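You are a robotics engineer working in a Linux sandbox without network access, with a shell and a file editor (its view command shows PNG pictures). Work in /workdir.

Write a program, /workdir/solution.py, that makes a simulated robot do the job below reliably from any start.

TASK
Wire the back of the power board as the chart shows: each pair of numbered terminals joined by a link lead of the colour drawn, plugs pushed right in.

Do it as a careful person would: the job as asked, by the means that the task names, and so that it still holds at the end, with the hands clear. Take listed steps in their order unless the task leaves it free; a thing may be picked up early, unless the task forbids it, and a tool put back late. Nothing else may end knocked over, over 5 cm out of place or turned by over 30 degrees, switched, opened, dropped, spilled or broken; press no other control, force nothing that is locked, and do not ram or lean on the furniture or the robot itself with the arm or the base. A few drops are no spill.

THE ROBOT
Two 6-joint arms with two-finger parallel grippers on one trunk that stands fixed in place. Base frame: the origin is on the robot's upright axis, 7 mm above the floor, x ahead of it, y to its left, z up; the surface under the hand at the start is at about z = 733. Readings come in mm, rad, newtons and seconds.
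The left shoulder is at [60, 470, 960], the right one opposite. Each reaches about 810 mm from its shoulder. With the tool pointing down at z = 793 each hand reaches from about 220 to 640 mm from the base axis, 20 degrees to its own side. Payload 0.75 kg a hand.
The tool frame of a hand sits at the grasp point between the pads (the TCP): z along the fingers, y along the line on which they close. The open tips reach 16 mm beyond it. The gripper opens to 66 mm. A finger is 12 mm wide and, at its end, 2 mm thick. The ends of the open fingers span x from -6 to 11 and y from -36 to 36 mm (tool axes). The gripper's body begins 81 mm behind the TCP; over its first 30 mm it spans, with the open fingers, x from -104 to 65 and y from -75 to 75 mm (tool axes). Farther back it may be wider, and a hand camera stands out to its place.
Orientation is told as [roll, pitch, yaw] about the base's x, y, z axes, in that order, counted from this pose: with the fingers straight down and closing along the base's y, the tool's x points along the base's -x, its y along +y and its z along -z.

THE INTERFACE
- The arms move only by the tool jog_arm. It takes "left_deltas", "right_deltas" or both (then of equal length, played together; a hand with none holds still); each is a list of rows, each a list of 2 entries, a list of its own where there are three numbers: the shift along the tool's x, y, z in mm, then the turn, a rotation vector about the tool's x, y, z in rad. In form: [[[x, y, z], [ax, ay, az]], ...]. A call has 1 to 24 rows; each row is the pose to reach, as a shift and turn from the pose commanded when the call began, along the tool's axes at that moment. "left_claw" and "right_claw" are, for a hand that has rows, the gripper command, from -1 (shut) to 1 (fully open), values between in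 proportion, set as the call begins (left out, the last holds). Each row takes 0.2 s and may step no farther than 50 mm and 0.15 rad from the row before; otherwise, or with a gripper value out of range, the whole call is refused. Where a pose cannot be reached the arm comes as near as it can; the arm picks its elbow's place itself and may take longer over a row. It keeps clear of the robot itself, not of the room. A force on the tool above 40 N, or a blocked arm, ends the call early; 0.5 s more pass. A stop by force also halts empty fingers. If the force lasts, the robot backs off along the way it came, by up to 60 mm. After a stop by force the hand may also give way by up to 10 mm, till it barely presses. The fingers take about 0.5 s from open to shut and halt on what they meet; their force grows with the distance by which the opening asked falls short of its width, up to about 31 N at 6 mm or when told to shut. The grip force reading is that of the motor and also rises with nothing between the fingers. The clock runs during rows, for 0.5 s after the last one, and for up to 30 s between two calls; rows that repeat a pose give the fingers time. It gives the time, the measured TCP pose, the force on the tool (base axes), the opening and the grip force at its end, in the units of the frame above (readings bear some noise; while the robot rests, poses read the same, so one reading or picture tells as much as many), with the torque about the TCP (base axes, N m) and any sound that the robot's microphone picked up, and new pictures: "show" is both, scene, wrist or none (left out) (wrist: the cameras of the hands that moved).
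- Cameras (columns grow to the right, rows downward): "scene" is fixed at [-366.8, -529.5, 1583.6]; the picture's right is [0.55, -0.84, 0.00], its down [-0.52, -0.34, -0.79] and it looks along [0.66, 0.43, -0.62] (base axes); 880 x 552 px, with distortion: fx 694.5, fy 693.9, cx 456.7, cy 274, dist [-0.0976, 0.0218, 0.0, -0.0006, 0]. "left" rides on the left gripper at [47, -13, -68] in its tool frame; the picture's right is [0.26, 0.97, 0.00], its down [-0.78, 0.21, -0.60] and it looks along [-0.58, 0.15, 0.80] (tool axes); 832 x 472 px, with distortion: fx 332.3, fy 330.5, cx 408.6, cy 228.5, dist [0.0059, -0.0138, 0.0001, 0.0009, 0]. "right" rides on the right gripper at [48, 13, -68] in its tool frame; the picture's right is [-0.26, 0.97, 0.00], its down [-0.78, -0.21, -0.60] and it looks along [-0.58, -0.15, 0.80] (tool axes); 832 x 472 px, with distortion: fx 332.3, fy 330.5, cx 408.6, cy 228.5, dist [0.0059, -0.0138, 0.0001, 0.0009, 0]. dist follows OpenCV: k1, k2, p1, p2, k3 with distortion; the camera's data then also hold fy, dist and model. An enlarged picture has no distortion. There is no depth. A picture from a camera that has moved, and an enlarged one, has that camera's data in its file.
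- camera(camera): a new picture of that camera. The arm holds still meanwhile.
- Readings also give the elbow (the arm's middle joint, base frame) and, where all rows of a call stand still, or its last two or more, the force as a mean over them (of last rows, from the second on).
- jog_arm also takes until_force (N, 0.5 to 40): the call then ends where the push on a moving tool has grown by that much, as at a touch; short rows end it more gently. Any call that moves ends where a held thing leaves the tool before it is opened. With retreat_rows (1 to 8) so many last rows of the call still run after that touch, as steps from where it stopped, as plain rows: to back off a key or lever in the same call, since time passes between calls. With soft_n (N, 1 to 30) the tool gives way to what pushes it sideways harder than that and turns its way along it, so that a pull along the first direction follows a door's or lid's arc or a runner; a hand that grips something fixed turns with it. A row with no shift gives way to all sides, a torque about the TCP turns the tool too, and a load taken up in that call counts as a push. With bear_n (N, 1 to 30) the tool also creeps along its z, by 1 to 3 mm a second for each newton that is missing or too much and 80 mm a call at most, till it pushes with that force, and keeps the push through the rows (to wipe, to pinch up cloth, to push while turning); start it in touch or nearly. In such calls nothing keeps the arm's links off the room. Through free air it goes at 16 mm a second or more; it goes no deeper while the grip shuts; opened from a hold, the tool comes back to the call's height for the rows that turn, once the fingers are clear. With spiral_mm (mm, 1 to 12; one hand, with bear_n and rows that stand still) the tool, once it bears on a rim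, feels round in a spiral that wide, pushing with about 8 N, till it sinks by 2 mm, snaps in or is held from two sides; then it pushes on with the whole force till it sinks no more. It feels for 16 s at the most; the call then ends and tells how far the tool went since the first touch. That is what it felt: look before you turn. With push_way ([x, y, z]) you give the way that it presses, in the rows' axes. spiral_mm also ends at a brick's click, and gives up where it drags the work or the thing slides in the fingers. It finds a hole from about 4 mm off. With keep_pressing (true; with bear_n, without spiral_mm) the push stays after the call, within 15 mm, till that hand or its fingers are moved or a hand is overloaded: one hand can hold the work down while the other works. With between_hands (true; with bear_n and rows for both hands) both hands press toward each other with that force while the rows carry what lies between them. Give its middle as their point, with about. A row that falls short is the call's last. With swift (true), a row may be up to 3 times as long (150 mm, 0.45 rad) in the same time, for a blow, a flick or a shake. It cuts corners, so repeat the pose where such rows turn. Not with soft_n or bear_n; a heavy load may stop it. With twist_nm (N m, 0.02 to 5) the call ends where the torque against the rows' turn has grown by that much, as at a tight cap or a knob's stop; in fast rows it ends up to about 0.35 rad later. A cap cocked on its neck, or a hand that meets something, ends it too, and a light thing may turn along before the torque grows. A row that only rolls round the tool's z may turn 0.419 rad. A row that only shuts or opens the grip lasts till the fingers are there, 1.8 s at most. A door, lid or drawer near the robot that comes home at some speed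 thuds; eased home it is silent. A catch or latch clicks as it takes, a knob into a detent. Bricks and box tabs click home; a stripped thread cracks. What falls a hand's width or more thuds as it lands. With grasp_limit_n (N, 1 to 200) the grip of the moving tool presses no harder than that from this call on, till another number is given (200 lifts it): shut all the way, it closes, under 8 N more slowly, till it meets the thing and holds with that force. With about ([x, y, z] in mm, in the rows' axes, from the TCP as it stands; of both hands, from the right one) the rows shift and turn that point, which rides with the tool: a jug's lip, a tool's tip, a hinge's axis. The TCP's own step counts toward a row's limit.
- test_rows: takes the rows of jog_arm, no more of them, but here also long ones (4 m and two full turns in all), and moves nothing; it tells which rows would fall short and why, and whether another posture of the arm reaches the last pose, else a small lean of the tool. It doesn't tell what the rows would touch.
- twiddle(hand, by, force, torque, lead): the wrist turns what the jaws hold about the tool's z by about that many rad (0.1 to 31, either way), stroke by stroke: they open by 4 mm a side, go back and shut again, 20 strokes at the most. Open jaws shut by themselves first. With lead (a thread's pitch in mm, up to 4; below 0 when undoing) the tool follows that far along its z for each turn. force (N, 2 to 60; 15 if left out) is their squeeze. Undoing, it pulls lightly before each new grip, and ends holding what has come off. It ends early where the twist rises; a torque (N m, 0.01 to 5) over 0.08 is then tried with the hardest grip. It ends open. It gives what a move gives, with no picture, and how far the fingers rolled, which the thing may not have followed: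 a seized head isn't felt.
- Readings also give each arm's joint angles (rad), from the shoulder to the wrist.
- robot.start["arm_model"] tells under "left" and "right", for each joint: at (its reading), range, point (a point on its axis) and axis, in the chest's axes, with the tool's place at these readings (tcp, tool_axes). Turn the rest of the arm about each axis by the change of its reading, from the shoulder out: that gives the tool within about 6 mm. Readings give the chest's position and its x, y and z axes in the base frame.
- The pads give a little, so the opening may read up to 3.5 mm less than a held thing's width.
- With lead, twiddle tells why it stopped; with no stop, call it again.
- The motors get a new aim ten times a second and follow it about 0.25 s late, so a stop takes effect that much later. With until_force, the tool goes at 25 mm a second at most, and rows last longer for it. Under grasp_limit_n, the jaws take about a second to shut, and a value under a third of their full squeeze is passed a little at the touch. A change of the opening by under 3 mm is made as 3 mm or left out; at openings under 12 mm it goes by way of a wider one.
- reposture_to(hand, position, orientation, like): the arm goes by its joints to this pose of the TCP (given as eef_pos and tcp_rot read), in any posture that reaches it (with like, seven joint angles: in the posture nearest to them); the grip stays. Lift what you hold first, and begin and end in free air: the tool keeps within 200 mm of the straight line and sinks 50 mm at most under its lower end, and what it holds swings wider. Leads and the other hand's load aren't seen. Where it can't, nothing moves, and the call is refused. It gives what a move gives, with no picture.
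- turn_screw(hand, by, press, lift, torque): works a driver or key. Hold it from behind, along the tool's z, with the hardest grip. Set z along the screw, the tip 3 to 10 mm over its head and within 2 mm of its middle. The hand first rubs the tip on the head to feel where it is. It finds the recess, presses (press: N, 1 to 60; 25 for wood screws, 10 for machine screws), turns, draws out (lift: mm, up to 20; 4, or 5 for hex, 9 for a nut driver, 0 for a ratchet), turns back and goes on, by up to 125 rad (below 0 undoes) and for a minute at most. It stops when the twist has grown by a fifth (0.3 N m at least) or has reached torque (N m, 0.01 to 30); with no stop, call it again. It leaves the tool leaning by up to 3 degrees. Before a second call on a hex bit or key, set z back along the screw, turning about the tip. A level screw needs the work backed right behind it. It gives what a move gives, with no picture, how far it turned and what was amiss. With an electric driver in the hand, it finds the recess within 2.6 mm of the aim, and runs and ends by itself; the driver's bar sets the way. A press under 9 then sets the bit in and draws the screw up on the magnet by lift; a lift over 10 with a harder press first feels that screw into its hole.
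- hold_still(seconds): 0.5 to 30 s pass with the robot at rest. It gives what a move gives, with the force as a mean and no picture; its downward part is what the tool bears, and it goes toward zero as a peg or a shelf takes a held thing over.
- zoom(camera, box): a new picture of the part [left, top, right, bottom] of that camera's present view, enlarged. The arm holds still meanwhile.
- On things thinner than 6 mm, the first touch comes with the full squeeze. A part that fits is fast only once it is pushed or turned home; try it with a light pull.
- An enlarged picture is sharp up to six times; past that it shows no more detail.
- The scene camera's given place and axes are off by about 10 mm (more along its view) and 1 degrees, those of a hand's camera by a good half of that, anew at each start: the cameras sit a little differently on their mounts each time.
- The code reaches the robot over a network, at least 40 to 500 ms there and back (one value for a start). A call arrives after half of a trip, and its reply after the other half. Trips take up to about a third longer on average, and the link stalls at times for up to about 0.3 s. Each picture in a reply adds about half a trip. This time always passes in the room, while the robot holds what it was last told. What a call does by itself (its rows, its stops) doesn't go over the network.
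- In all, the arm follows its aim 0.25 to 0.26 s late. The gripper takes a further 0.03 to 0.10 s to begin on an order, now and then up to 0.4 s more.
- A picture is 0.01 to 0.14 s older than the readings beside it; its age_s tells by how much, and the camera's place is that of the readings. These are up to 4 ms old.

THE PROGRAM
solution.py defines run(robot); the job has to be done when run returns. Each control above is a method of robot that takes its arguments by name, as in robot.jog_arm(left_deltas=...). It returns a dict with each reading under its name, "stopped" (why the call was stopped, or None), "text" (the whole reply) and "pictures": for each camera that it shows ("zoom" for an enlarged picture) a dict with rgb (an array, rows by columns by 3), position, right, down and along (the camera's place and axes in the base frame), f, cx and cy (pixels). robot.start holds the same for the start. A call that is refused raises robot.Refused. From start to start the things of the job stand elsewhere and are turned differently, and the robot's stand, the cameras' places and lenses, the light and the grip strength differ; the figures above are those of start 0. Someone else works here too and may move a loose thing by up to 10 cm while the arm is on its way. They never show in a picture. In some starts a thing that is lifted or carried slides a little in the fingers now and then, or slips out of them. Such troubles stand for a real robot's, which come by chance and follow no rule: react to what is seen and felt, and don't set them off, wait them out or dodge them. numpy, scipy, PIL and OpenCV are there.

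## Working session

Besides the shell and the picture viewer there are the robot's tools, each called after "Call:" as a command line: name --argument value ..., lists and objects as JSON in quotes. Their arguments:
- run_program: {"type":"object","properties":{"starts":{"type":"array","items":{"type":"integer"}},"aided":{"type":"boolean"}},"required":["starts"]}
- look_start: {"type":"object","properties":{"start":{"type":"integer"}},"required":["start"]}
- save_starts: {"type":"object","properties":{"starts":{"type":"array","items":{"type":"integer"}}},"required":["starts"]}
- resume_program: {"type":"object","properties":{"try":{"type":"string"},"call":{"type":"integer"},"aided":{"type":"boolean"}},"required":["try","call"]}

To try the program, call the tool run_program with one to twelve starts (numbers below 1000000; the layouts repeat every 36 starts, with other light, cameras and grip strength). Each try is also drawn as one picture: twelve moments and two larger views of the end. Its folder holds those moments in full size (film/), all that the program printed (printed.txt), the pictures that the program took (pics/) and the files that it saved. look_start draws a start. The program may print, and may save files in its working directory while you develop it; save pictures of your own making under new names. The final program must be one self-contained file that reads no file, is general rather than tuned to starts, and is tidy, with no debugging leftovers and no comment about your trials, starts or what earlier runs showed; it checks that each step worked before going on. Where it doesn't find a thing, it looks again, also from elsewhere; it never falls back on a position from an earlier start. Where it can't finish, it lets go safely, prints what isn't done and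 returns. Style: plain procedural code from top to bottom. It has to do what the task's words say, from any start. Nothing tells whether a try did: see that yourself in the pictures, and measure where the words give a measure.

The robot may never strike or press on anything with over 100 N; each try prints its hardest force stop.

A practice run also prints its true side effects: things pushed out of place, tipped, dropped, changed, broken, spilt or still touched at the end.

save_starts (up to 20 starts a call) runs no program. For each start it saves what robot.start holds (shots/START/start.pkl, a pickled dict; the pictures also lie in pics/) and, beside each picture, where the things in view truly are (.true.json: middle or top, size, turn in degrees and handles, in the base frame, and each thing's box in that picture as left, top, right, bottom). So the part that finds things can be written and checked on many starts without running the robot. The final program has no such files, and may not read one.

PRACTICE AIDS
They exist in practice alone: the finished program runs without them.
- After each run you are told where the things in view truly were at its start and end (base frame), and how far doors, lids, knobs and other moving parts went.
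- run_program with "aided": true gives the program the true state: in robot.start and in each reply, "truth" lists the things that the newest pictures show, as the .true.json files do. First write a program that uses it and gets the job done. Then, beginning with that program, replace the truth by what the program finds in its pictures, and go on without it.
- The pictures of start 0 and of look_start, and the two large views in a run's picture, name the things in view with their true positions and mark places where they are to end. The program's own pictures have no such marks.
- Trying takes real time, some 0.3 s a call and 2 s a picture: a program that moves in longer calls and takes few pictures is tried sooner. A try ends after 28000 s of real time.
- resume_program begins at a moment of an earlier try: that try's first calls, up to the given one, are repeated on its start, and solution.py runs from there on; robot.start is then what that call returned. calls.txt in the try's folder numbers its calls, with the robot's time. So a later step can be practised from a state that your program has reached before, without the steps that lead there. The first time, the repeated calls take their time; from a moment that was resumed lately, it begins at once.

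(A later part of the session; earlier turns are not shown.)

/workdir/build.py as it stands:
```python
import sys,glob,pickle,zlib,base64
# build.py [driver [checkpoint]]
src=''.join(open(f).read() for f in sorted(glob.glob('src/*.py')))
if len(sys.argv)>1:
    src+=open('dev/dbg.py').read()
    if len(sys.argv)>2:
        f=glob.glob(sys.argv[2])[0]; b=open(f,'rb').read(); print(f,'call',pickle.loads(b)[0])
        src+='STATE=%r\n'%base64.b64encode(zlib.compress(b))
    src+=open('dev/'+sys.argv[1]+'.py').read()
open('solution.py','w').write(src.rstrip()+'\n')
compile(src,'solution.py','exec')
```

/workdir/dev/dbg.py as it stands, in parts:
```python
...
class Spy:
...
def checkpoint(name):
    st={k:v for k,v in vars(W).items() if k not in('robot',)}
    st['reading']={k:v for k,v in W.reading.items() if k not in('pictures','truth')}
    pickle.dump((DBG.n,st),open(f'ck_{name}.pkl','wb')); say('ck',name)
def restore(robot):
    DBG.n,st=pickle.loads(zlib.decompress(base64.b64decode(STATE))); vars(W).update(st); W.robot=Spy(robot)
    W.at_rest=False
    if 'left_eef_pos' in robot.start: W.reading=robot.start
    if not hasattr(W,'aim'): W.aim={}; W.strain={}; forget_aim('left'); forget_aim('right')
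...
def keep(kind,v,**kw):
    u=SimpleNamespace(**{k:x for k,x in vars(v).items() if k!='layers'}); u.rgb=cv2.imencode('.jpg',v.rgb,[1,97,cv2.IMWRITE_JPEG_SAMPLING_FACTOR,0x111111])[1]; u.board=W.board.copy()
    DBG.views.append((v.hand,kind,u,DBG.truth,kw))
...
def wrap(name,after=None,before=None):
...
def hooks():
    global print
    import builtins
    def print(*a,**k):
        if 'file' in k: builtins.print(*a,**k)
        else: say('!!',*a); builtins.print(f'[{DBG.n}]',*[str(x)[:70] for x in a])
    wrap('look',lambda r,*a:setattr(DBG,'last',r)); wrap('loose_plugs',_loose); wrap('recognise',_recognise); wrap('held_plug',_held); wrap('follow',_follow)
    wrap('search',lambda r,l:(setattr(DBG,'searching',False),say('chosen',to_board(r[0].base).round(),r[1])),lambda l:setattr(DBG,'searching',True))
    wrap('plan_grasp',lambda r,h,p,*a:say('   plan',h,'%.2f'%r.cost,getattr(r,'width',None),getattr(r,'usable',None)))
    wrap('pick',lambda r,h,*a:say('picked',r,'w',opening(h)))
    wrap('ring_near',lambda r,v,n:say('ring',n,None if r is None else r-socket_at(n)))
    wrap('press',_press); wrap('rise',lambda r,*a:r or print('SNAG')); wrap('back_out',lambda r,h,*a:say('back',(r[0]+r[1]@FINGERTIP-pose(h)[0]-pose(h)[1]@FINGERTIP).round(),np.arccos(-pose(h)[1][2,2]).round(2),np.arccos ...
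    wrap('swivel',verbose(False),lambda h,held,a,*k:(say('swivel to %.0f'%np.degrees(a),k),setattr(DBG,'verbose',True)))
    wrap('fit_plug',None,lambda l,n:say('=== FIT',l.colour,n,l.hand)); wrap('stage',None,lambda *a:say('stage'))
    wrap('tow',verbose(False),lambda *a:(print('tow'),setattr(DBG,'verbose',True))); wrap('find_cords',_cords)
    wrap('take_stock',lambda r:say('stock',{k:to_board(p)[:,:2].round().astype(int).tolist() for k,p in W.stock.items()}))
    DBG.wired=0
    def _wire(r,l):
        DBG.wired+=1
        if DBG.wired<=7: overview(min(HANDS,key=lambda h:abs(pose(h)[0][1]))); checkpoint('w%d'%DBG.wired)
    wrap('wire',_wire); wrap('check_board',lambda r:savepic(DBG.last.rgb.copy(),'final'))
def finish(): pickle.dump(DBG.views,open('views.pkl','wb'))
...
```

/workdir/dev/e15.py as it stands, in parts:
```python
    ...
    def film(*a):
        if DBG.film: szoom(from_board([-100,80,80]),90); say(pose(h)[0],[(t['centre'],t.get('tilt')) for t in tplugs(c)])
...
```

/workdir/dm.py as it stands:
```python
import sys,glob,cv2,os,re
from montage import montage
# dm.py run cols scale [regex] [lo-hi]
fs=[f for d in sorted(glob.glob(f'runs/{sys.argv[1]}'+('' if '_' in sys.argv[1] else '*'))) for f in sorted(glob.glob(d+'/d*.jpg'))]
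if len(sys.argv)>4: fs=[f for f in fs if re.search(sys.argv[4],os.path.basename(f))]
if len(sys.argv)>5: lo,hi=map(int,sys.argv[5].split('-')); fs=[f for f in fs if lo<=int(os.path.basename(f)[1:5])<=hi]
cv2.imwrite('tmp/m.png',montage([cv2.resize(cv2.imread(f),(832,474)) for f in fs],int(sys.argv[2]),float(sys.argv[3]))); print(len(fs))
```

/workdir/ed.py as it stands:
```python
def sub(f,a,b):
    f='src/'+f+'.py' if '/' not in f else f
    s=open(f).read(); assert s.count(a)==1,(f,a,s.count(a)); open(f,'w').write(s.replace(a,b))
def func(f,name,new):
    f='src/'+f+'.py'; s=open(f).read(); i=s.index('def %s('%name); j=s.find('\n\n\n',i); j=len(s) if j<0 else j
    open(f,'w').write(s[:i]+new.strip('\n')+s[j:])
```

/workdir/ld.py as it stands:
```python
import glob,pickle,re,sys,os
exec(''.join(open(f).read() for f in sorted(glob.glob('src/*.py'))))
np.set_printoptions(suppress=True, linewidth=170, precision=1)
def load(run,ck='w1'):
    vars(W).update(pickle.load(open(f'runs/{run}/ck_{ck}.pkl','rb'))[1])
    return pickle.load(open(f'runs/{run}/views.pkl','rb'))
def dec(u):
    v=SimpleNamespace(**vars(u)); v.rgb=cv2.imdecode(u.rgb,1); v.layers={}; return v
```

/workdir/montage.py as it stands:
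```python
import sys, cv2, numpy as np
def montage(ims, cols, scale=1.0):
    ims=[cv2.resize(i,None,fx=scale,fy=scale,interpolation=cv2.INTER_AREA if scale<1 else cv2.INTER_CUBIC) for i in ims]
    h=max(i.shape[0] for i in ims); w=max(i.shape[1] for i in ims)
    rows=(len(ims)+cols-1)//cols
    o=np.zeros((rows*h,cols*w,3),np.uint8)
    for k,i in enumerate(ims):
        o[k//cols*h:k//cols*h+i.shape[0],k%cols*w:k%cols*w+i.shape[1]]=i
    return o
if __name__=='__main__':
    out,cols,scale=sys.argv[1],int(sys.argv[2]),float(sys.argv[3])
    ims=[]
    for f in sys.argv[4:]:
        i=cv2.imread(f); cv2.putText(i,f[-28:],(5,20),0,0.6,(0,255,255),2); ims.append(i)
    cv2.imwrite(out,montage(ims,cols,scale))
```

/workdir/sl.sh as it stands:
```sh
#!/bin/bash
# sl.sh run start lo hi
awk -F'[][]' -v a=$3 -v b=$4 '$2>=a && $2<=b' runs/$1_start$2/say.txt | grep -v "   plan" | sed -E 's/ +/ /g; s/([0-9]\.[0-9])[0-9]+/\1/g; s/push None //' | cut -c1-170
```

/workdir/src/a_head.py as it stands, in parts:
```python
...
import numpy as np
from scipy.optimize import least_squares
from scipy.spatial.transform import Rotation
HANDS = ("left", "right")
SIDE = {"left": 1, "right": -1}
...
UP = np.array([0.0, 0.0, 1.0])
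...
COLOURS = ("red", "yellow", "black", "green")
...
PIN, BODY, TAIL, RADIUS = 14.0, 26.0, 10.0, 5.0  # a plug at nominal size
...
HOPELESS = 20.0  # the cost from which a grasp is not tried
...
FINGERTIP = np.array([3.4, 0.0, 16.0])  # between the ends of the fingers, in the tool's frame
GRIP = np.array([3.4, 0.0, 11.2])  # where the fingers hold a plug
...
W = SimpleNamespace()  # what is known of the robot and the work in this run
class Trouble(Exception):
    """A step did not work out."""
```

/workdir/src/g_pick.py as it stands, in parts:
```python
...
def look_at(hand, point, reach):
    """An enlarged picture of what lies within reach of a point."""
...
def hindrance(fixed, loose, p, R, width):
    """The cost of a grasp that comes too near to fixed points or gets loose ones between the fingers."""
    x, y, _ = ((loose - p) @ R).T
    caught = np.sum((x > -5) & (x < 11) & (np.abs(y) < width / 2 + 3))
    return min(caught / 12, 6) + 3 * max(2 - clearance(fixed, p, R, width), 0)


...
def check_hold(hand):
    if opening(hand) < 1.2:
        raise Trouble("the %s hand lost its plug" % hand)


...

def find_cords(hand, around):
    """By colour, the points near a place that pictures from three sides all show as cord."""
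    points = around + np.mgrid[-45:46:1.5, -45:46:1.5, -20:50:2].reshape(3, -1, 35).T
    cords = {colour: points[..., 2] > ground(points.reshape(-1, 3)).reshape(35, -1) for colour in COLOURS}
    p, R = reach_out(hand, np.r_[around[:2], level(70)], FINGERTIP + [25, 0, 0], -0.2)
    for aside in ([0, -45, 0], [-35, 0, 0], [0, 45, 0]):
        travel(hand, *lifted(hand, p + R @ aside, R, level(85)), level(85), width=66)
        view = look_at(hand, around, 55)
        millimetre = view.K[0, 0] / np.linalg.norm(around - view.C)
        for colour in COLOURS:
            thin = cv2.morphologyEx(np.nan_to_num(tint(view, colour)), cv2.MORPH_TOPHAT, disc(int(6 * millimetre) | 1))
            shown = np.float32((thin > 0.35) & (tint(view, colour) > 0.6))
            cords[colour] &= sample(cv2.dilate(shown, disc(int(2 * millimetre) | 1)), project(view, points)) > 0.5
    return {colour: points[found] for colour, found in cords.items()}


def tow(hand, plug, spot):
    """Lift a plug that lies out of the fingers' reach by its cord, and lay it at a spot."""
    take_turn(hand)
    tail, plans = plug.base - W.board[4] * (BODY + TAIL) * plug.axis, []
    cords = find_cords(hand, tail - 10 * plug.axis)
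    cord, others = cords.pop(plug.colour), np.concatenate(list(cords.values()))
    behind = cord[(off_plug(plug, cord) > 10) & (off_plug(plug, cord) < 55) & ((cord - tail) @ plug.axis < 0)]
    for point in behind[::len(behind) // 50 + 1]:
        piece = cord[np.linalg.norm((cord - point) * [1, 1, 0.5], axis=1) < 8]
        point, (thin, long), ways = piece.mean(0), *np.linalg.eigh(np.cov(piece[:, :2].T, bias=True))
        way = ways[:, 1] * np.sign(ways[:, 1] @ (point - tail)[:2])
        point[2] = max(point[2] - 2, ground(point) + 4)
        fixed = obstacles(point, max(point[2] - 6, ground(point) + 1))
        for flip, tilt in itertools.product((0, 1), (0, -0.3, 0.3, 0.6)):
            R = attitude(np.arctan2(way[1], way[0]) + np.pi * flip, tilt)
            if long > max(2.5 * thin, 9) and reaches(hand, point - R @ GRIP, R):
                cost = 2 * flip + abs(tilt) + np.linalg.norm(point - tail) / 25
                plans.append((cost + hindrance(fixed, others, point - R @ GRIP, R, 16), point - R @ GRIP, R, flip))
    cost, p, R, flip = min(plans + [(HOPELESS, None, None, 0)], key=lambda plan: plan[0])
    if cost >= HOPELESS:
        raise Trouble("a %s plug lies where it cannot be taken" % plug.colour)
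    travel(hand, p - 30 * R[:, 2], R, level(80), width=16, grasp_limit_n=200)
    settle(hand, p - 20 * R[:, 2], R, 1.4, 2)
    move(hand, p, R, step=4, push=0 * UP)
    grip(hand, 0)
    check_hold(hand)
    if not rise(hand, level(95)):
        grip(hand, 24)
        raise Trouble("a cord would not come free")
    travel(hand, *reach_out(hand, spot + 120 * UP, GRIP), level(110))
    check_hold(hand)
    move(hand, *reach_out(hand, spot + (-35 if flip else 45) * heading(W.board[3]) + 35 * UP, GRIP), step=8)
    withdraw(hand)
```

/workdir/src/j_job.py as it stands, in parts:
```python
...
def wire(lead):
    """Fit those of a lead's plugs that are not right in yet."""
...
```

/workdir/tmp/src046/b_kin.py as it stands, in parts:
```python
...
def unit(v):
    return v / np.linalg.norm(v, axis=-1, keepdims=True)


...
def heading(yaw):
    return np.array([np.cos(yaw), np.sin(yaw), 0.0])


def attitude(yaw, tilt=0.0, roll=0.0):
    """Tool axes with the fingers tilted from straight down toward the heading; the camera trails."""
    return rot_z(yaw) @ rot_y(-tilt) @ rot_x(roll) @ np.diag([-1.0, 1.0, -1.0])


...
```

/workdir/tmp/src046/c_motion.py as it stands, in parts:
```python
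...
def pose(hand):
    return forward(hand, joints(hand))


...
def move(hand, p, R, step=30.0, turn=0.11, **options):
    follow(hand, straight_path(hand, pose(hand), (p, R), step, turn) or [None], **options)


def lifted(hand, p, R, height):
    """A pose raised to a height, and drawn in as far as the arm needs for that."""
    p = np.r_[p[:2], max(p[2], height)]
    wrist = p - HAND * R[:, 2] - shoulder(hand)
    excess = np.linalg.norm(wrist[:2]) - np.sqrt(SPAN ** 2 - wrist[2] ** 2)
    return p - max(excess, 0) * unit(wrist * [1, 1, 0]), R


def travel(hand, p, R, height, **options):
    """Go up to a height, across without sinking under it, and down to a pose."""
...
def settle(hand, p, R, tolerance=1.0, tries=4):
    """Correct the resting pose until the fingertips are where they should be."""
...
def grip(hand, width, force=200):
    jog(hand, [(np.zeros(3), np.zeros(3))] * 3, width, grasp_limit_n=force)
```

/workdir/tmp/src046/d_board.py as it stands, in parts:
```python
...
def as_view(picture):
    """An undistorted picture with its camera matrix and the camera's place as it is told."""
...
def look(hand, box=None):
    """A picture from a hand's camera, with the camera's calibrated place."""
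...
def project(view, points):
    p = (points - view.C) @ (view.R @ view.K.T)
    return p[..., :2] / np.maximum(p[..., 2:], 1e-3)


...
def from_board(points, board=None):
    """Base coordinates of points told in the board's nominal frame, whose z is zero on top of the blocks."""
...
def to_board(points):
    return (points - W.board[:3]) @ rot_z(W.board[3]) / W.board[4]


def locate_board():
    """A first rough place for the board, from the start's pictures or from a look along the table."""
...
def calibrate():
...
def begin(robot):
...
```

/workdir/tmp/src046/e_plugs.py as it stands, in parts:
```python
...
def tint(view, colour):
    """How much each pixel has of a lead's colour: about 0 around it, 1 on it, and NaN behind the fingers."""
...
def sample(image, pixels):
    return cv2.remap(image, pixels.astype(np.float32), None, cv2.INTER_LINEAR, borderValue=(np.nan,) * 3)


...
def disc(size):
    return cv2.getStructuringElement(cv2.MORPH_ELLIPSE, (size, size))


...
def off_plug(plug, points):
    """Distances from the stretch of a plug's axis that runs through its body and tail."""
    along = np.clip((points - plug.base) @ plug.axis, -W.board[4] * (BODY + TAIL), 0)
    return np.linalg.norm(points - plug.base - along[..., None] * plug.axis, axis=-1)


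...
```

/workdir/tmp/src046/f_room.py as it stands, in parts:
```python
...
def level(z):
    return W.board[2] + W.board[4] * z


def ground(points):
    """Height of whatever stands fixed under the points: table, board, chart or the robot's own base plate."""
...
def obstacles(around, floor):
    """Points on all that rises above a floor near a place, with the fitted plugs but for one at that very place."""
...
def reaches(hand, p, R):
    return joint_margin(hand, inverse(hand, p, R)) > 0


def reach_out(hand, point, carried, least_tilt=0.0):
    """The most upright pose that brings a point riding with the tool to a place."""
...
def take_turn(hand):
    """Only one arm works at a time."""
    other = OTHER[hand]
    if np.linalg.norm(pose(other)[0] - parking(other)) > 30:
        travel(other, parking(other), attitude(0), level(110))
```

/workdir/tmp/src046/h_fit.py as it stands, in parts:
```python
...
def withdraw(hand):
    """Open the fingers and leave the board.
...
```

View /workdir/tmp/m.png

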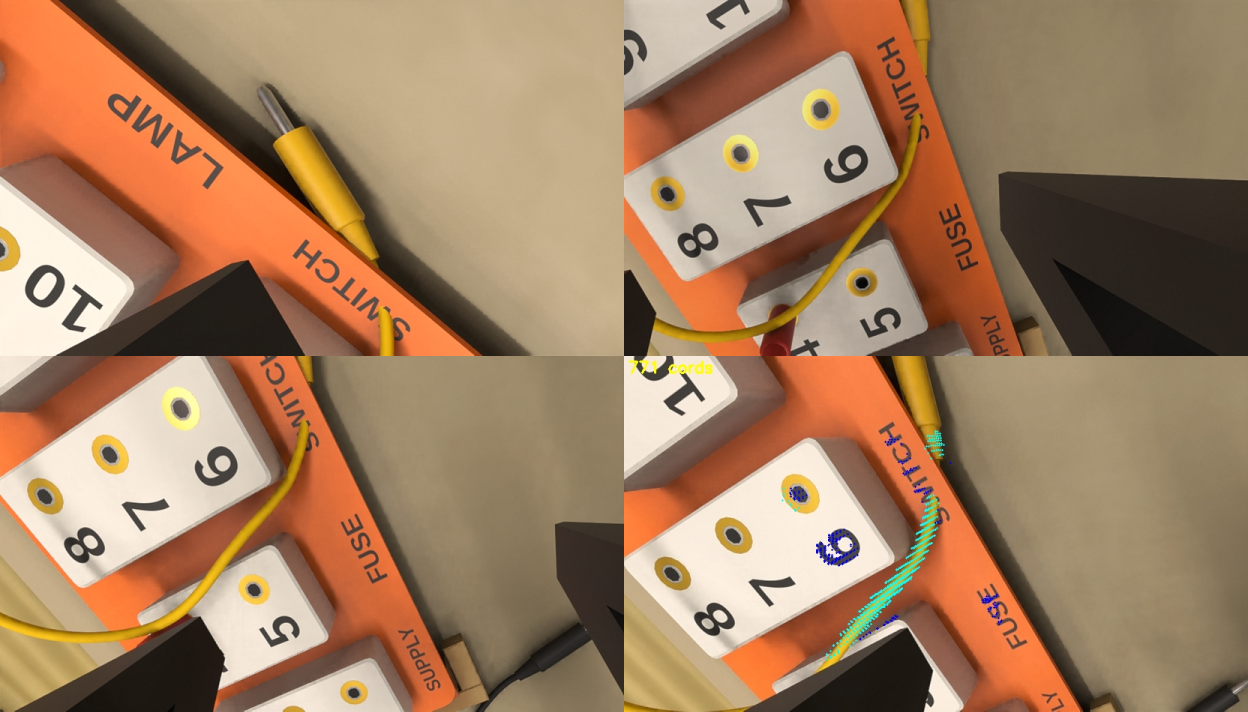

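```bash
cd /workdir; cat > /tmp/e1.py <<'EOF'
from ed import *
sub('a_head','from scipy.optimize','from scipy import ndimage\nfrom scipy.optimize')
func('g_pick','find_cords','''
def find_cords(hand, around):
    """By colour, the points near a place that pictures from three sides all show as cord."""
    points = around + np.mgrid[-60:61:1.5, -60:61:1.5, -20:70:2].T
    free = points[..., 2] > ground(points.reshape(-1, 3)).reshape(points.shape[:3])
    found = {colour: free.copy() for colour in COLOURS}
    p, R = reach_out(hand, np.r_[around[:2], level(70)], FINGERTIP + [35, 0, 0], -0.2)
    for aside in ([0, -45, 0], [-35, 0, 0], [0, 45, 0]):
        travel(hand, *lifted(hand, p + R @ aside, R, level(95)), level(95), width=66)
        view = look_at(hand, around, 70)
        millimetre = view.K[0, 0] / np.linalg.norm(around - view.C)
        pixels = project(view, points).reshape(len(points), -1, 2)
        for colour in COLOURS:
            thin = cv2.morphologyEx(np.nan_to_num(tint(view, colour)), cv2.MORPH_TOPHAT, disc(int(6 * millimetre) | 1))
            shown = cv2.dilate(np.float32((thin > 0.35) & (tint(view, colour) > 0.6)), disc(int(2 * millimetre) | 1))
            found[colour] &= sample(shown, pixels).reshape(free.shape) > 0.5
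    pieces = {colour: ndimage.label(found[colour])[0] for colour in COLOURS}
    return {colour: points[found[colour] & (np.bincount(piece.ravel())[piece] > 250)] for colour, piece in pieces.items()}
''')
func('g_pick','tow','''
def tow(hand, plug, spot):
    """Lift a plug that lies out of the fingers' reach by its cord, and lay it at a spot."""
    take_turn(hand)
    tail, plans = plug.base - W.board[4] * (BODY + TAIL) * plug.axis, []
    cords = find_cords(hand, tail - 30 * plug.axis)
    cord, others = cords.pop(plug.colour), np.concatenate(list(cords.values()))
    behind = cord[(off_plug(plug, cord) > 10) & (off_plug(plug, cord) < 90) & ((cord - tail) @ plug.axis < 0)]
    for point in behind[::len(behind) // 60 + 1]:
        piece = cord[np.linalg.norm((cord - point) * [1, 1, 0.5], axis=1) < 8]
        point, (thin, long), ways = piece.mean(0), *np.linalg.eigh(np.cov(piece[:, :2].T, bias=True))
        way = ways[:, 1] * np.sign(ways[:, 1] @ (point - tail)[:2])
        point[2] = max(point[2] - 2, ground(point) + 4)
        fixed = obstacles(point, max(point[2] - 2, ground(point) + 1))
        for flip, tilt in itertools.product((0, 1), (0, -0.3, 0.3, 0.6)):
            R = attitude(np.arctan2(way[1], way[0]) + np.pi * flip, tilt)
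            if long > max(2.5 * thin, 9) and reaches(hand, point - R @ GRIP, R):
                cost = 2 * flip + abs(tilt) + np.linalg.norm(point - tail) / 25
                plans.append((cost + hindrance(fixed, others, point - R @ GRIP, R, 14), point - R @ GRIP, R, flip))
    cost, p, R, flip = min(plans + [(HOPELESS, None, None, 0)], key=lambda plan: plan[0])
    if cost >= HOPELESS:
        raise Trouble("a %s plug lies where it cannot be taken" % plug.colour)
    travel(hand, p - 30 * R[:, 2], R, level(80), width=14, grasp_limit_n=200)
    settle(hand, p - 20 * R[:, 2], R, 1.4, 2)
    move(hand, p, R, step=4, push=0 * UP)
    grip(hand, 0)
    check_hold(hand)
    outward = np.sign(to_board(tail)[0]) * heading(W.board[3])
    if not (rise(hand, p[2] + 40, (tail + 30 * outward - p) * [1, 1, 0] + 40 * UP) and rise(hand, level(110))):
        grip(hand, 24)
        raise Trouble("a cord would not come free")
    length = np.linalg.norm(p + R @ GRIP - tail) + PIN + BODY + TAIL
    travel(hand, *reach_out(hand, spot + (length + 15) * UP, GRIP), level(110))
    check_hold(hand)
    move(hand, *reach_out(hand, spot + (-0.3 if flip else 0.45) * length * heading(W.board[3]) + 45 * UP, GRIP), step=8)
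    withdraw(hand)
''')
func('h_fit','rise','''
def rise(hand, height, way=None):
    """Draw the fingers back and up, or along a way, step by step; False as soon as something holds the hand."""
    p, R = pose(hand)
    while p[2] < height:
        p = lifted(hand, p + 10 * unit(0.5 * UP - R[:, 2] if way is None else way), R, 0)[0]
        move(hand, p, R, step=5)
        if (p - pose(hand)[0]) @ (UP if way is None else unit(way)) > 5:
            return False
    return True
''')
EOF
PYTHONPATH=. python3 /tmp/e1.py; cat > dev/e24.py <<'EOF'
def run(robot):
    restore(robot); hooks(); W.mishaps=23
    try: wire(SimpleNamespace(colour='yellow',long=False,ends=[(9,'right'),(8,'right')],place=from_board([-125,-31,-35])))
    except Trouble: pass
    finish()
EOF
python3 build.py e24 runs/046_start61/ck_w2.pkl
```

```text
runs/046_start61/ck_w2.pkl call 750
```

Call:
resume_program --try "046_start61" --call 750

```text
start 61: the program ran to its end; ended at 1331 s after 86 calls; force stops 0; side effects: none; picture: runs/049_start61/film.png
truly, at the start (base frame, mm): yellow link lead middle [624.0, 431.0, 734.0]; yellow link plug middle [545.0, 418.0, 737.0], turned 117.0 degrees; yellow link plug middle [559.0, 389.0, 737.0], turned 117.0 degrees; green link lead middle [470.0, 223.0, 746.0]; green link plug middle [370.0, 257.0, 748.0], turned 88.0 degrees; green link plug middle [349.0, 235.0, 748.0], turned 86.0 degrees; red link lead middle [467.0, 171.0, 746.0]; red link plug middle [401.0, 196.0, 748.0], turned 85.0 degrees; red link plug middle [394.0, 155.0, 748.0], turned 91.0 degrees; black link lead middle [447.0, 129.0, 747.0]; black link plug middle [327.0, 147.0, 748.0], turned 68.0 degrees; black link plug middle [358.0, 52.0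, 748.0], turned 103.0 degrees; yellow link lead middle [600.0, -624.0, 734.0]; yellow link plug middle [522.0, -612.0, 737.0], turned 117.0 degrees; yellow link plug middle [534.0, -682.0, 737.0], turned 116.0 degrees; black link lead middle [439.0, -325.0, 746.0]
truly, at the end (base frame, mm): yellow link lead middle [624.0, 431.0, 734.0]; yellow link plug middle [545.0, 418.0, 737.0], turned 117.0 degrees; yellow link plug middle [559.0, 389.0, 737.0], turned 117.0 degrees; green link lead middle [470.0, 223.0, 746.0]; green link plug middle [370.0, 257.0, 749.0], turned 88.0 degrees; green link plug middle [349.0, 235.0, 749.0], turned 86.0 degrees; red link lead middle [511.0, -17.0, 850.0]; red link plug middle [492.0, 15.0, 792.0], turned 56.0 degrees; red link plug middle [480.0, -35.0, 792.0], turned 65.0 degrees; black link lead middle [448.0, 128.0, 746.0]; black link plug middle [327.0, 148.0, 749.0], turned 69.0 degrees; black link plug middle [358.0, 52.0, 749.0], turned 105.0 degrees; yellow link lead middle [467.0, -76.0, 802.0]; yellow link plug middle [399.0, -102.0, 750.0], turned 135.0 degrees; yellow link plug middle [478.0, -141.0, 792.0], turned 119.0 degrees; black link lead middle [439.0, -325.0, 746.0]
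[762] tow
[775] Socket 8: the right hand lost its plug
[811] tow
[825] Socket 8: the right hand lost its plug
```

```bash
cd /workdir; ./sl.sh 049 61 762 776; ./sl.sh 049 61 820 826;  python3 dm.py 049_start61 2 0.75 'cords|trouble'
```

```text
[762] confirm yellow [-71.1 -2.9 -31.7 ] [-0.2 -0.9 -0.2] s92 t76 moved [-1.7 3.0 2.8] 
[762] survey right yellow [-120. 80. -35.] [([-71, -3], 0.9)]
[762] chosen [-71. -5. -31.] right
[762] !! tow
[763] at [ 0.6 46.3 55.7] miss [ 2.1 -1.1 0.9] F [-5.0, -5.2, -0.1] w 65.4
[766] at [-37.8 77.8 56.7] miss [-2.6 0.9 1.9] F [1.5, 2.6, 1.2] w 65.4
[769] at [-72.3 106.5 54.9] miss [-1.2 2.6 0.1] F [5.1, 6.4, 1.5] w 65.4
[771] cords {'red': 0, 'yellow': 612, 'black': 0, 'green': 0}
[772] at [-16.3 57.2 9.1] miss [ 2.3 -2.1 0.7] F [0.4, 1.1, 1.7] w 14.1
[773] at [-18.2 58.8 -1.7] miss [ 0.4 -0.5 -0.1] F [2.1, 2.1, 2.9] w 14.1
[774] at [-18.4 58.3 -18.8] miss [ 0.2 -1. 2.7] push [0. 0. 0.] F [-2.9, -4.9, 6.0] w 13.7
[775] !! Socket 8: the right hand lost its plug
[820] cords {'red': 0, 'yellow': 650, 'black': 0, 'green': 0}
[821] at [-16.9 56.6 8.3] miss [ 1.8 -2.6 -0.1] F [0.6, 1.4, 2.6] w 14.4
[822] at [-18.3 57.7 -2.6] miss [ 0.5 -1.5 -1.2 ] F [-0.1, -0.2, 3.6] w 14.4
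[823] at [-18.9 58.6 -2.3] miss [-0.0 -0.6 -0.8] F [5.2, 5.9, -3.3] w 14.4
[824] at [-17.7 59.6 -18.8] miss [1.1 0.3 2.6] push [0. 0. 0.] F [1.5, 1.5, 6.1] w 14.4
[825] !! Socket 8: the right hand lost its plug
4
```

View /workdir/tmp/m.png

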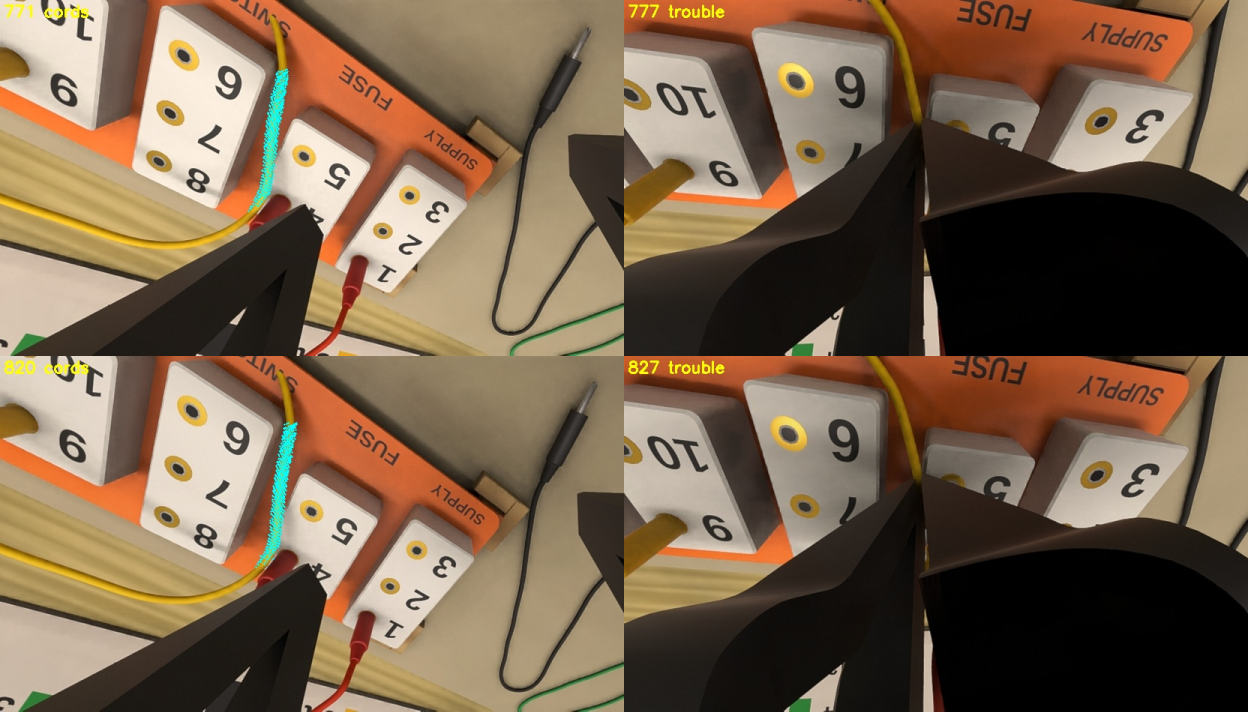

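```bash
cd /workdir; cat > /tmp/e1.py <<'EOF'
from ed import *
sub('g_pick','''    check_hold(hand)
    outward =''','''    outward =''')
sub('g_pick','''GRIP), level(110))
    check_hold(hand)
''','''GRIP), level(110))
''')
sub('g_pick','''and lay it at a spot."""
    take_turn''','''and lay it at a spot; the next look tells if it came."""
    take_turn''')
EOF
PYTHONPATH=. python3 /tmp/e1.py; python3 build.py e24 runs/046_start61/ck_w2.pkl
```

```text
runs/046_start61/ck_w2.pkl call 750
```

Call:
resume_program --try "046_start61" --call 750

```text
start 61: the program ran to its end; ended at 1381 s after 121 calls; force stops 0; side effects: none; picture: runs/050_start61/film.png
truly, at the start (base frame, mm): yellow link lead middle [624.0, 431.0, 734.0]; yellow link plug middle [545.0, 418.0, 737.0], turned 117.0 degrees; yellow link plug middle [559.0, 389.0, 737.0], turned 117.0 degrees; green link lead middle [470.0, 223.0, 746.0]; green link plug middle [370.0, 257.0, 748.0], turned 88.0 degrees; green link plug middle [349.0, 235.0, 748.0], turned 86.0 degrees; red link lead middle [467.0, 171.0, 746.0]; red link plug middle [401.0, 196.0, 748.0], turned 85.0 degrees; red link plug middle [394.0, 155.0, 748.0], turned 91.0 degrees; black link lead middle [447.0, 129.0, 747.0]; black link plug middle [327.0, 147.0, 748.0], turned 68.0 degrees; black link plug middle [358.0, 52.0, 748.0], turned 103.0 degrees; yellow link lead middle [600.0, -624.0, 734.0]; yellow link plug middle [522.0, -612.0, 737.0], turned 117.0 degrees; yellow link plug middle [534.0, -682.0, 737.0], turned 116.0 degrees; black link lead middle [439.0, -325.0, 746.0]
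truly, at the end (base frame, mm): yellow link lead middle [624.0, 431.0, 734.0]; yellow link plug middle [545.0, 418.0, 737.0], turned 117.0 degrees; yellow link plug middle [559.0, 389.0, 737.0], turned 117.0 degrees; green link lead middle [470.0, 223.0, 746.0]; green link plug middle [370.0, 257.0, 749.0], turned 88.0 degrees; green link plug middle [349.0, 235.0, 749.0], turned 86.0 degrees; red link lead middle [511.0, -17.0, 850.0]; red link plug middle [492.0, 15.0, 792.0], turned 58.0 degrees; red link plug middle [479.0, -35.0, 792.0], turned 64.0 degrees; black link lead middle [448.0, 128.0, 746.0]; black link plug middle [327.0, 148.0, 749.0], turned 69.0 degrees; black link plug middle [358.0, 52.0, 749.0], turned 105.0 degrees; yellow link lead middle [511.0, -98.0, 846.0]; yellow link plug middle [490.0, -88.0, 792.0], turned -40.0 degrees; yellow link plug middle [478.0, -141.0, 792.0], turned 120.0 degrees; black link lead middle [439.0, -325.0, 746.0]
[762] tow
```

```bash
cd /workdir; ./sl.sh 050 61 774 800 | cut -c1-120; cat t54.py; grep -h "FLUSH" runs/046_*/say.txt | awk '{print $4}' | sort | uniq -c;  grep "FLUSH" runs/046_*/say.txt | grep -v True
```

```text
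[774] at [-17.7 60.2 -18.9] miss [-0.1 0.5 2.6] push [0. 0. 0.] F [3.4, 4.0, 12.5] w 13.7
[776] at [-27.8 58.7 -15.8 ] miss [-0.6 0.0 -1.0] F [11.6, 11.6, -2.6] w 0.8
[777] at [-35.6 54.3 -10.8] miss [-0.2 -0.6 -0.1] F [10.1, 10.4, -2.1] w 0.8
[778] at [-43.6 50.1 -7.5] miss [ 0.1 -1.1 -0.9] F [10.1, 9.9, -2.4] w 0.8
[779] at [-52.1 47.9 -3.2] miss [-0.0 0.4 -0.8 ] F [8.5, 9.4, -3.0] w 0.8
[780] at [-60.7 43.9 1.5] miss [-0.2 0.1 -0.1] F [8.5, 9.8, -2.0] w 0.8
[781] at [-67.3 40.4 5.7] miss [1.4 0.3 0.0] F [6.7, 8.4, -2.5] w 0.8
[782] at [-77.2 36.1 9.1] miss [-0.1 -0.2 -0.7] F [7.8, 8.7, -2.4] w 0.8
[783] at [-84.9 32.3 14.2 ] miss [ 0.4 -0.3 0.2] F [7.5, 8.6, -1.4] w 0.8
[784] at [-93.4 28.9 17.8] miss [ 0.3 -0.0 -0.2 ] F [6.8, 8.3, -2.0] w 0.8
[785] at [-101.0 24.6 21.8] miss [ 1.0 -0.6 -0.3] F [7.0, 8.2, -2.5] w 0.8
[786] at [-101.9 23.4 30.9 ] miss [-0.8 -1.1 -0.9] F [0.4, -0.6, -3.5] w 0.8
[787] at [-101.6 23.6 41.0] miss [-0.5 -0.9 -0.7] F [0.2, -0.1, -4.3] w 0.8
[788] at [-102.1 23.5 50.9 ] miss [-0.9 -1.0 -0.9] F [0.0, -0.3, -3.6] w 0.8
[789] at [-101.6 23.9 61.4] miss [-0.4 -0.5 -0.4] F [0.6, -0.1, -5.2] w 0.8
[790] at [-100.6 23.9 71.0] miss [ 0.6 -0.4 -0.8] F [0.5, -0.6, -3.7] w 1.1
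[791] at [-120.0 -36.6 71.5] miss [ 2.3 0.5 -0.5] F [6.3, 5.2, -2.2] w 0.8
[792] at [-71.9 -36.7 -10.9] miss [-0.4 0.1 0.9] F [-5.6, -5.3, 2.6] w 0.8
[793] back [-0. 0. 0.] 0.0 0.0
[794] at [-72.5 -36.8 -10.3] miss [0.4 0.4 0.3] F [-4.9, -4.8, 0.3] w 17.9
[795] at [-73.4 -37.5 -1.0] miss [-0.9 -0.6 -0.7] F [0.2, 0.3, -4.7] w 17.9
[796] at [-73.0 -37.1 8.7] miss [-0.5 -0.1 -0.9] F [0.3, 0.2, -4.6] w 17.9
[797] at [-72.8 -36.8 19.1] miss [-0.3 0.1 -0.5] F [-0.6, 0.2, -4.5] w 17.9
[798] at [-72.5 -36.4 30.1] miss [-0.0 0.5 0.4] F [1.0, -0.2, -4.0] w 17.9
[799] at [-73.0 -37.3 38.9] miss [-0.6 -0.2 -0.7] F [0.1, -0.4, -4.7] w 17.9
[799] === FIT yellow 8 right
exec(open('ld.py').read())
from montage import montage
ims=[]
for run in sys.argv[3:]:
    for e in load(run):
        if e[1] not in sys.argv[1].split(','): continue
        v=dec(e[2]); n=e[4]['number']; hole=e[4].get('hole',socket_at(n)); s=unit(hole-v.C); a=unit(np.cross(s,UP)); u=np.cross(a,s)
        y,x=np.mgrid[16:-10:-.2,-13:13:.2][...,None]; im=cv2.remap(v.rgb,project(v,hole+x*a+y*u).astype(np.float32),None,1)[...,::-1]
        im=(im*(220/np.percentile(im,90))).clip(0,255).astype(np.uint8); cv2.putText(im,'%s:%d'%(run[9:],n),(2,126),0,.45,(255,0,0),1); ims.append(im)
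cv2.imwrite('tmp/m.png',montage(ims,int(sys.argv[2]),1)); print(len(ims))
      3 None
    164 True
runs/046_start60/say.txt:[1100] FLUSH 2 None
runs/046_start63/say.txt:[1115] FLUSH 2 None
runs/046_start67/say.txt:[1324] FLUSH 2 None
```

```bash
cd /workdir; python3 t54.py end 14 $(cd runs; ls -d 046_*); python3 -c "
import cv2; im=cv2.imread('tmp/m.png'); cv2.imwrite('tmp/m.png',cv2.resize(im,None,fx=.8,fy=.8,interpolation=cv2.INTER_AREA))"
```

```text
168
```

View /workdir/tmp/m.png

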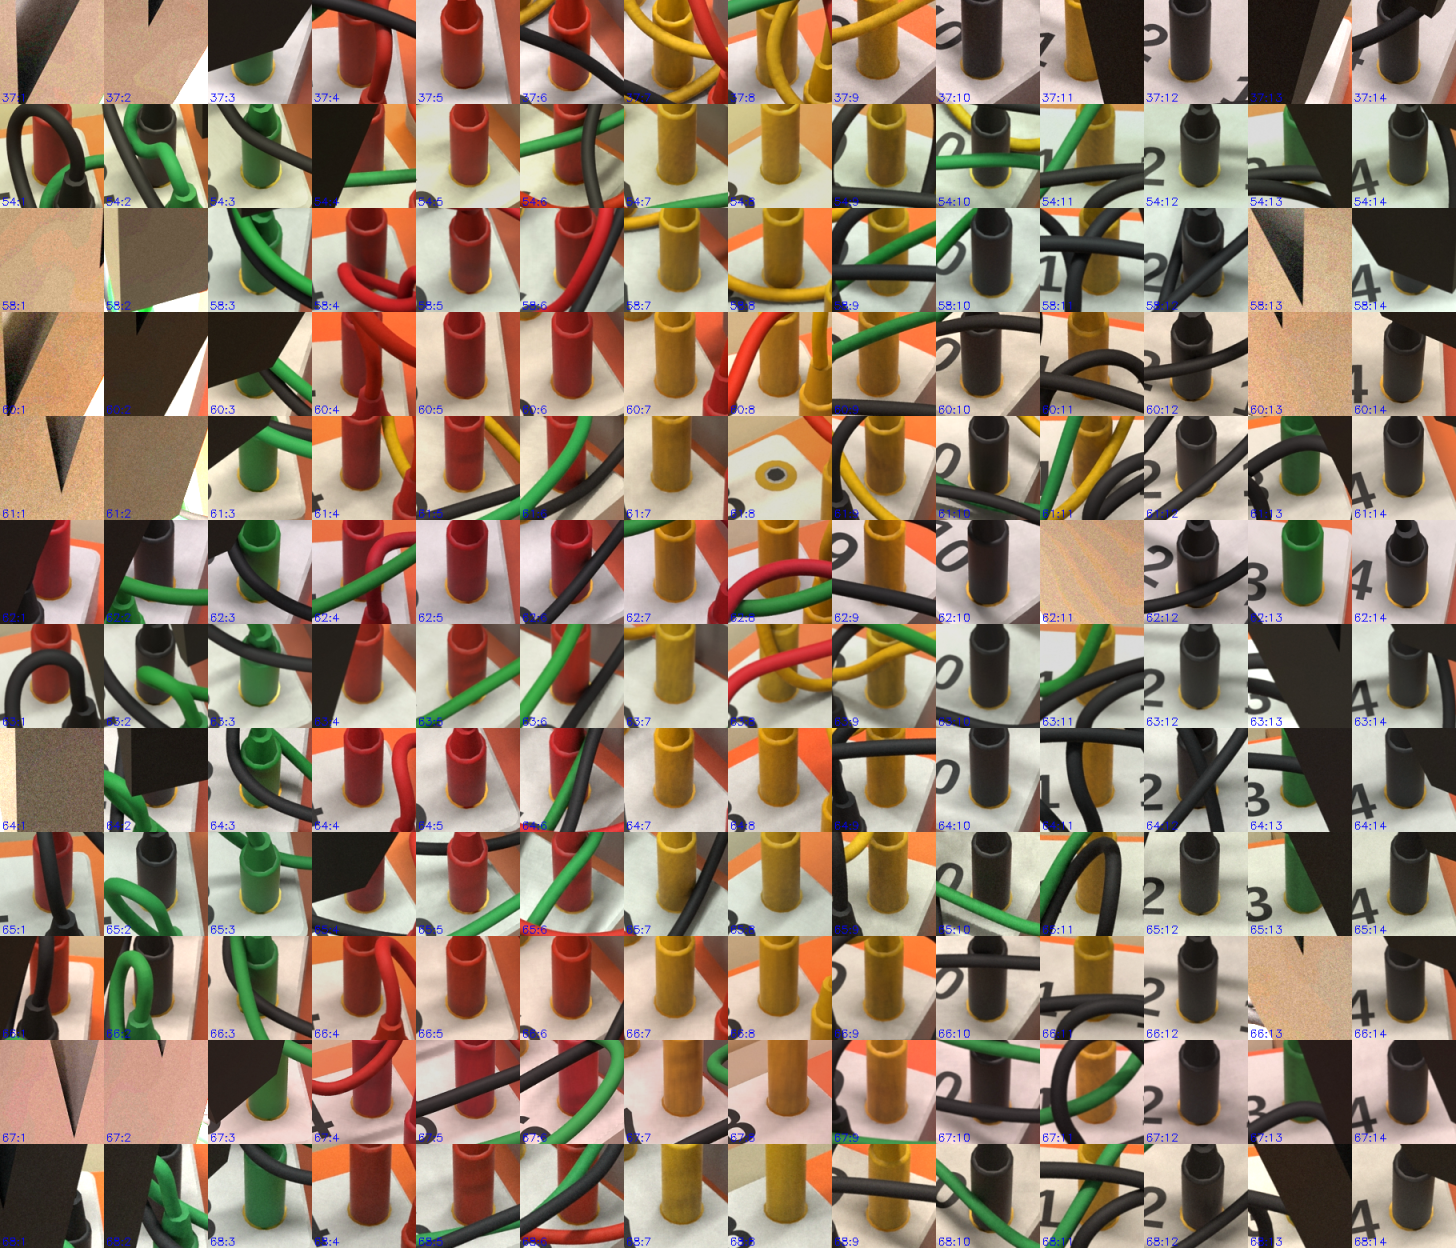

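```bash
cd /workdir; ls runs/046_start62/film; python3 - <<'EOF'
import cv2,glob,numpy as np
a=cv2.imread(sorted(glob.glob('runs/046_start62/d*final.jpg'))[-1]); im=cv2.imread('runs/046_start62/film.png'); print(im.shape,a.shape)
b=cv2.imread(sorted(glob.glob('runs/046_start62/film/*'))[-1]); print(b.shape)
cv2.imwrite('tmp/m.png',np.hstack([a,cv2.resize(b,(int(b.shape[1]*a.shape[0]/b.shape[0]),a.shape[0]))]))
EOF
ls shots | tr '\n' ' '
```

```text
00_0s.png
01_54s.png
02_111s.png
03_179s.png
04_281s.png
05_433s.png
06_663s.png
07_823s.png
08_1013s.png
09_1245s.png
10_1616s.png
11_1907s.png
(1000, 1280, 3) (474, 832, 3)
(400, 640, 3)
0 1 10 11 12 13 14 15 16 17 18 19 2 20 21 22 23 24 25 26 27 28 29 3 30 31 32 33 34 35 4 5 6 7 8 9 
```

View /workdir/tmp/m.png

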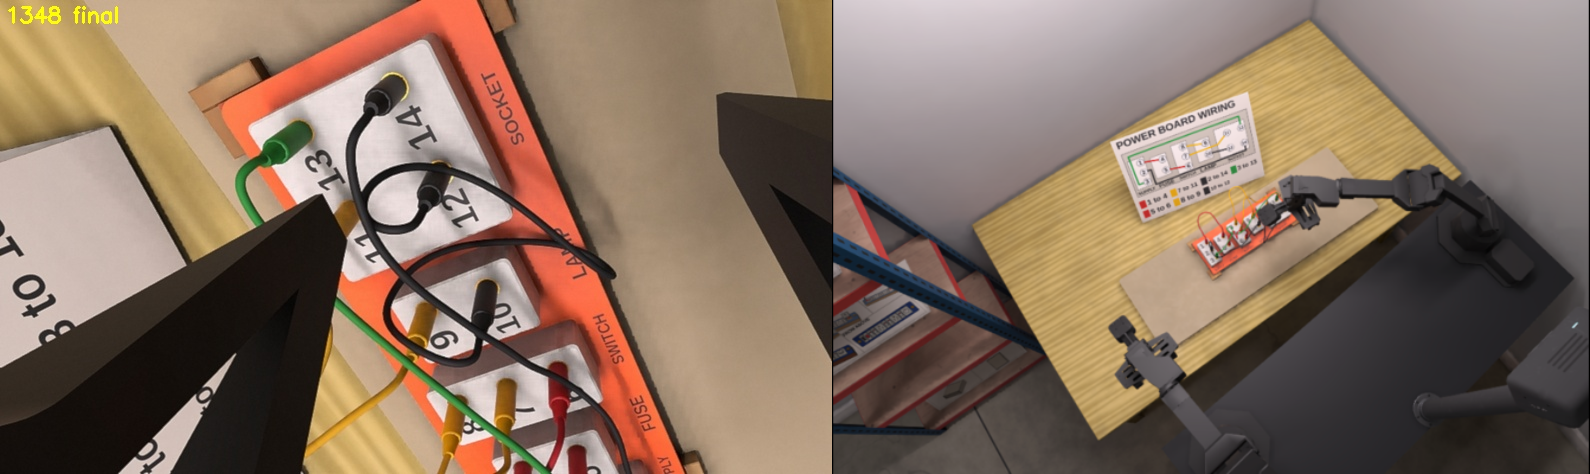

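```bash
cd /workdir; python3 - <<'EOF'
import json,glob,pickle,numpy as np
t=json.load(open(glob.glob('shots/0/pics/*scene.true.json')[0])); t=t if isinstance(t,list) else t.get('things',t)
print([x['name'] for x in t])
P=np.array([pickle.load(open(f'shots/{s}/start.pkl','rb'))['pictures']['scene']['position'] for s in range(36)]); print(P.min(0),P.max(0))
EOF
cat > t64.py <<'EOF'
exec(open('ld.py').read())
from montage import montage
ims=[]
for s in range(0,36,2):
    st=pickle.load(open(f'shots/{s}/start.pkl','rb')); begin(SimpleNamespace(start=st))
    try: locate_board()
    except Exception as e: print(s,'no'); continue
    v=as_view(st['pictures']['scene']); y,x=np.mgrid[260:-120:-1,350:-350:-1][...,None]
    a=np.radians(25); P=from_board([160,0,-50])+x*np.array([0,1,0])+y*np.array([np.sin(a),0,np.cos(a)])
    ims.append(cv2.remap(v.rgb,project(v,P).astype(np.float32),None,1)[...,::-1])
cv2.imwrite('tmp/m.png',montage(ims,4,.5))
EOF
python3 t64.py
```

```text
['yellow link lead', 'yellow link plug', 'yellow link plug', 'green link lead', 'green link plug', 'green link plug', 'red link lead', 'red link plug', 'red link plug', 'black link lead', 'black link plug', 'black link plug', 'yellow link lead', 'yellow link plug', 'yellow link plug', 'black link lead']
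[-366.8 -671.4 1091.1] [ 373.3 1612.5 2293.5]
```

View /workdir/tmp/m.png

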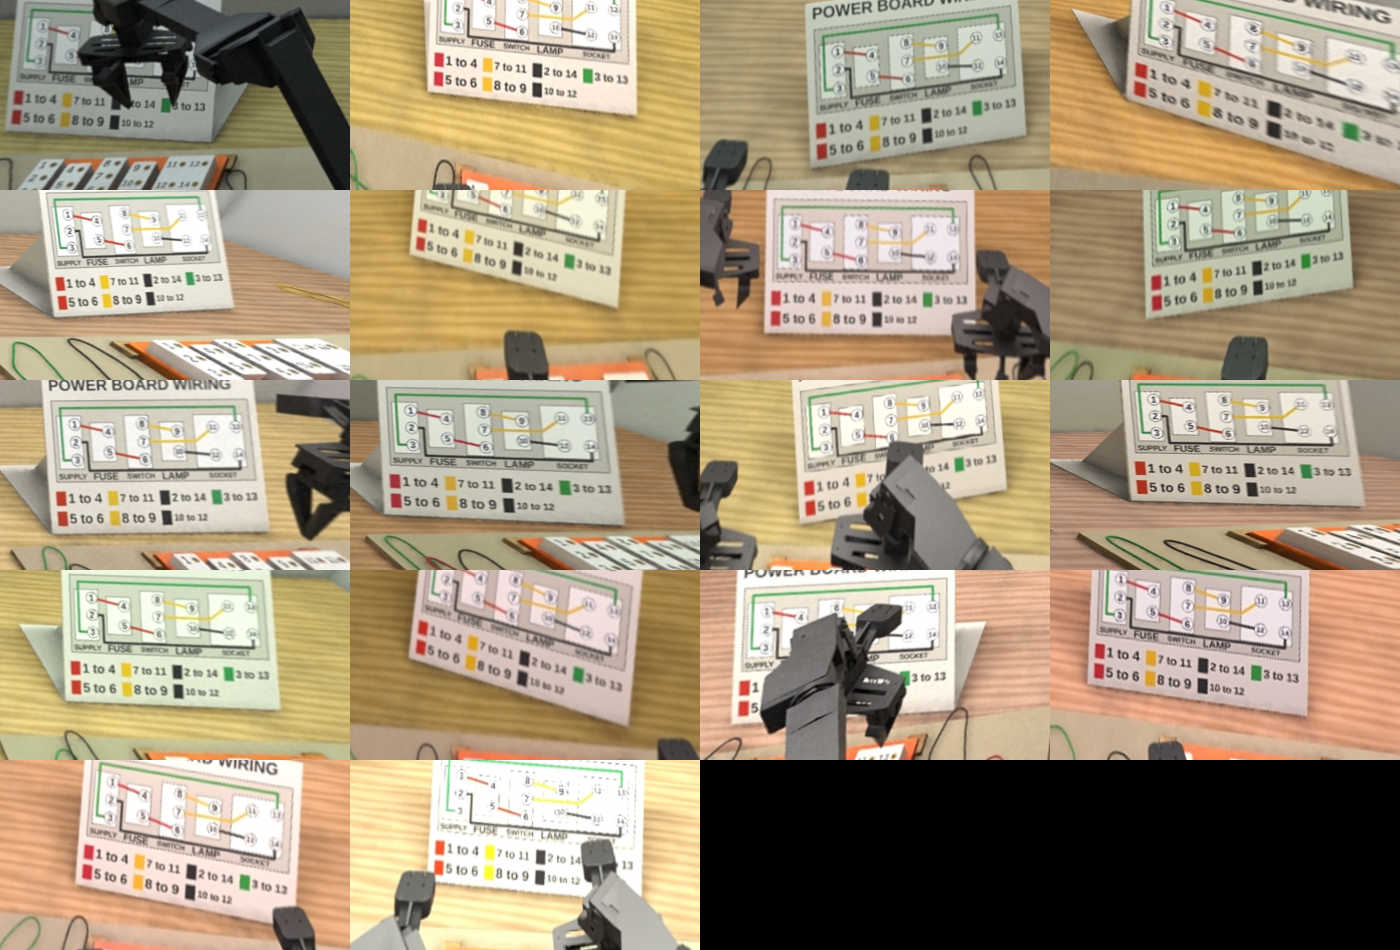

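```bash
cd /workdir; cat > dev/e25.py <<'EOF'
def run(robot):
    begin(Spy(robot))
    wrap('find_sockets',lambda r,v:hasattr(v,'hand') and keep('cal',v,found=r))
    calibrate()
    for hand in reversed(HANDS):
        take_turn(hand)
        for x,z in ((-20,120),(-90,170)):
            travel(hand,*lifted(hand,from_board([x,0,z]),attitude(W.board[3]-0.26*SIDE[hand],0.1),0),level(100),width=66)
            keep('chart',look(hand)); keep('chartzoom',look_at(hand,from_board([200,0,0]),170))
    checkpoint('w1'); finish()
EOF
python3 build.py e25
```

```text
(no output)
```

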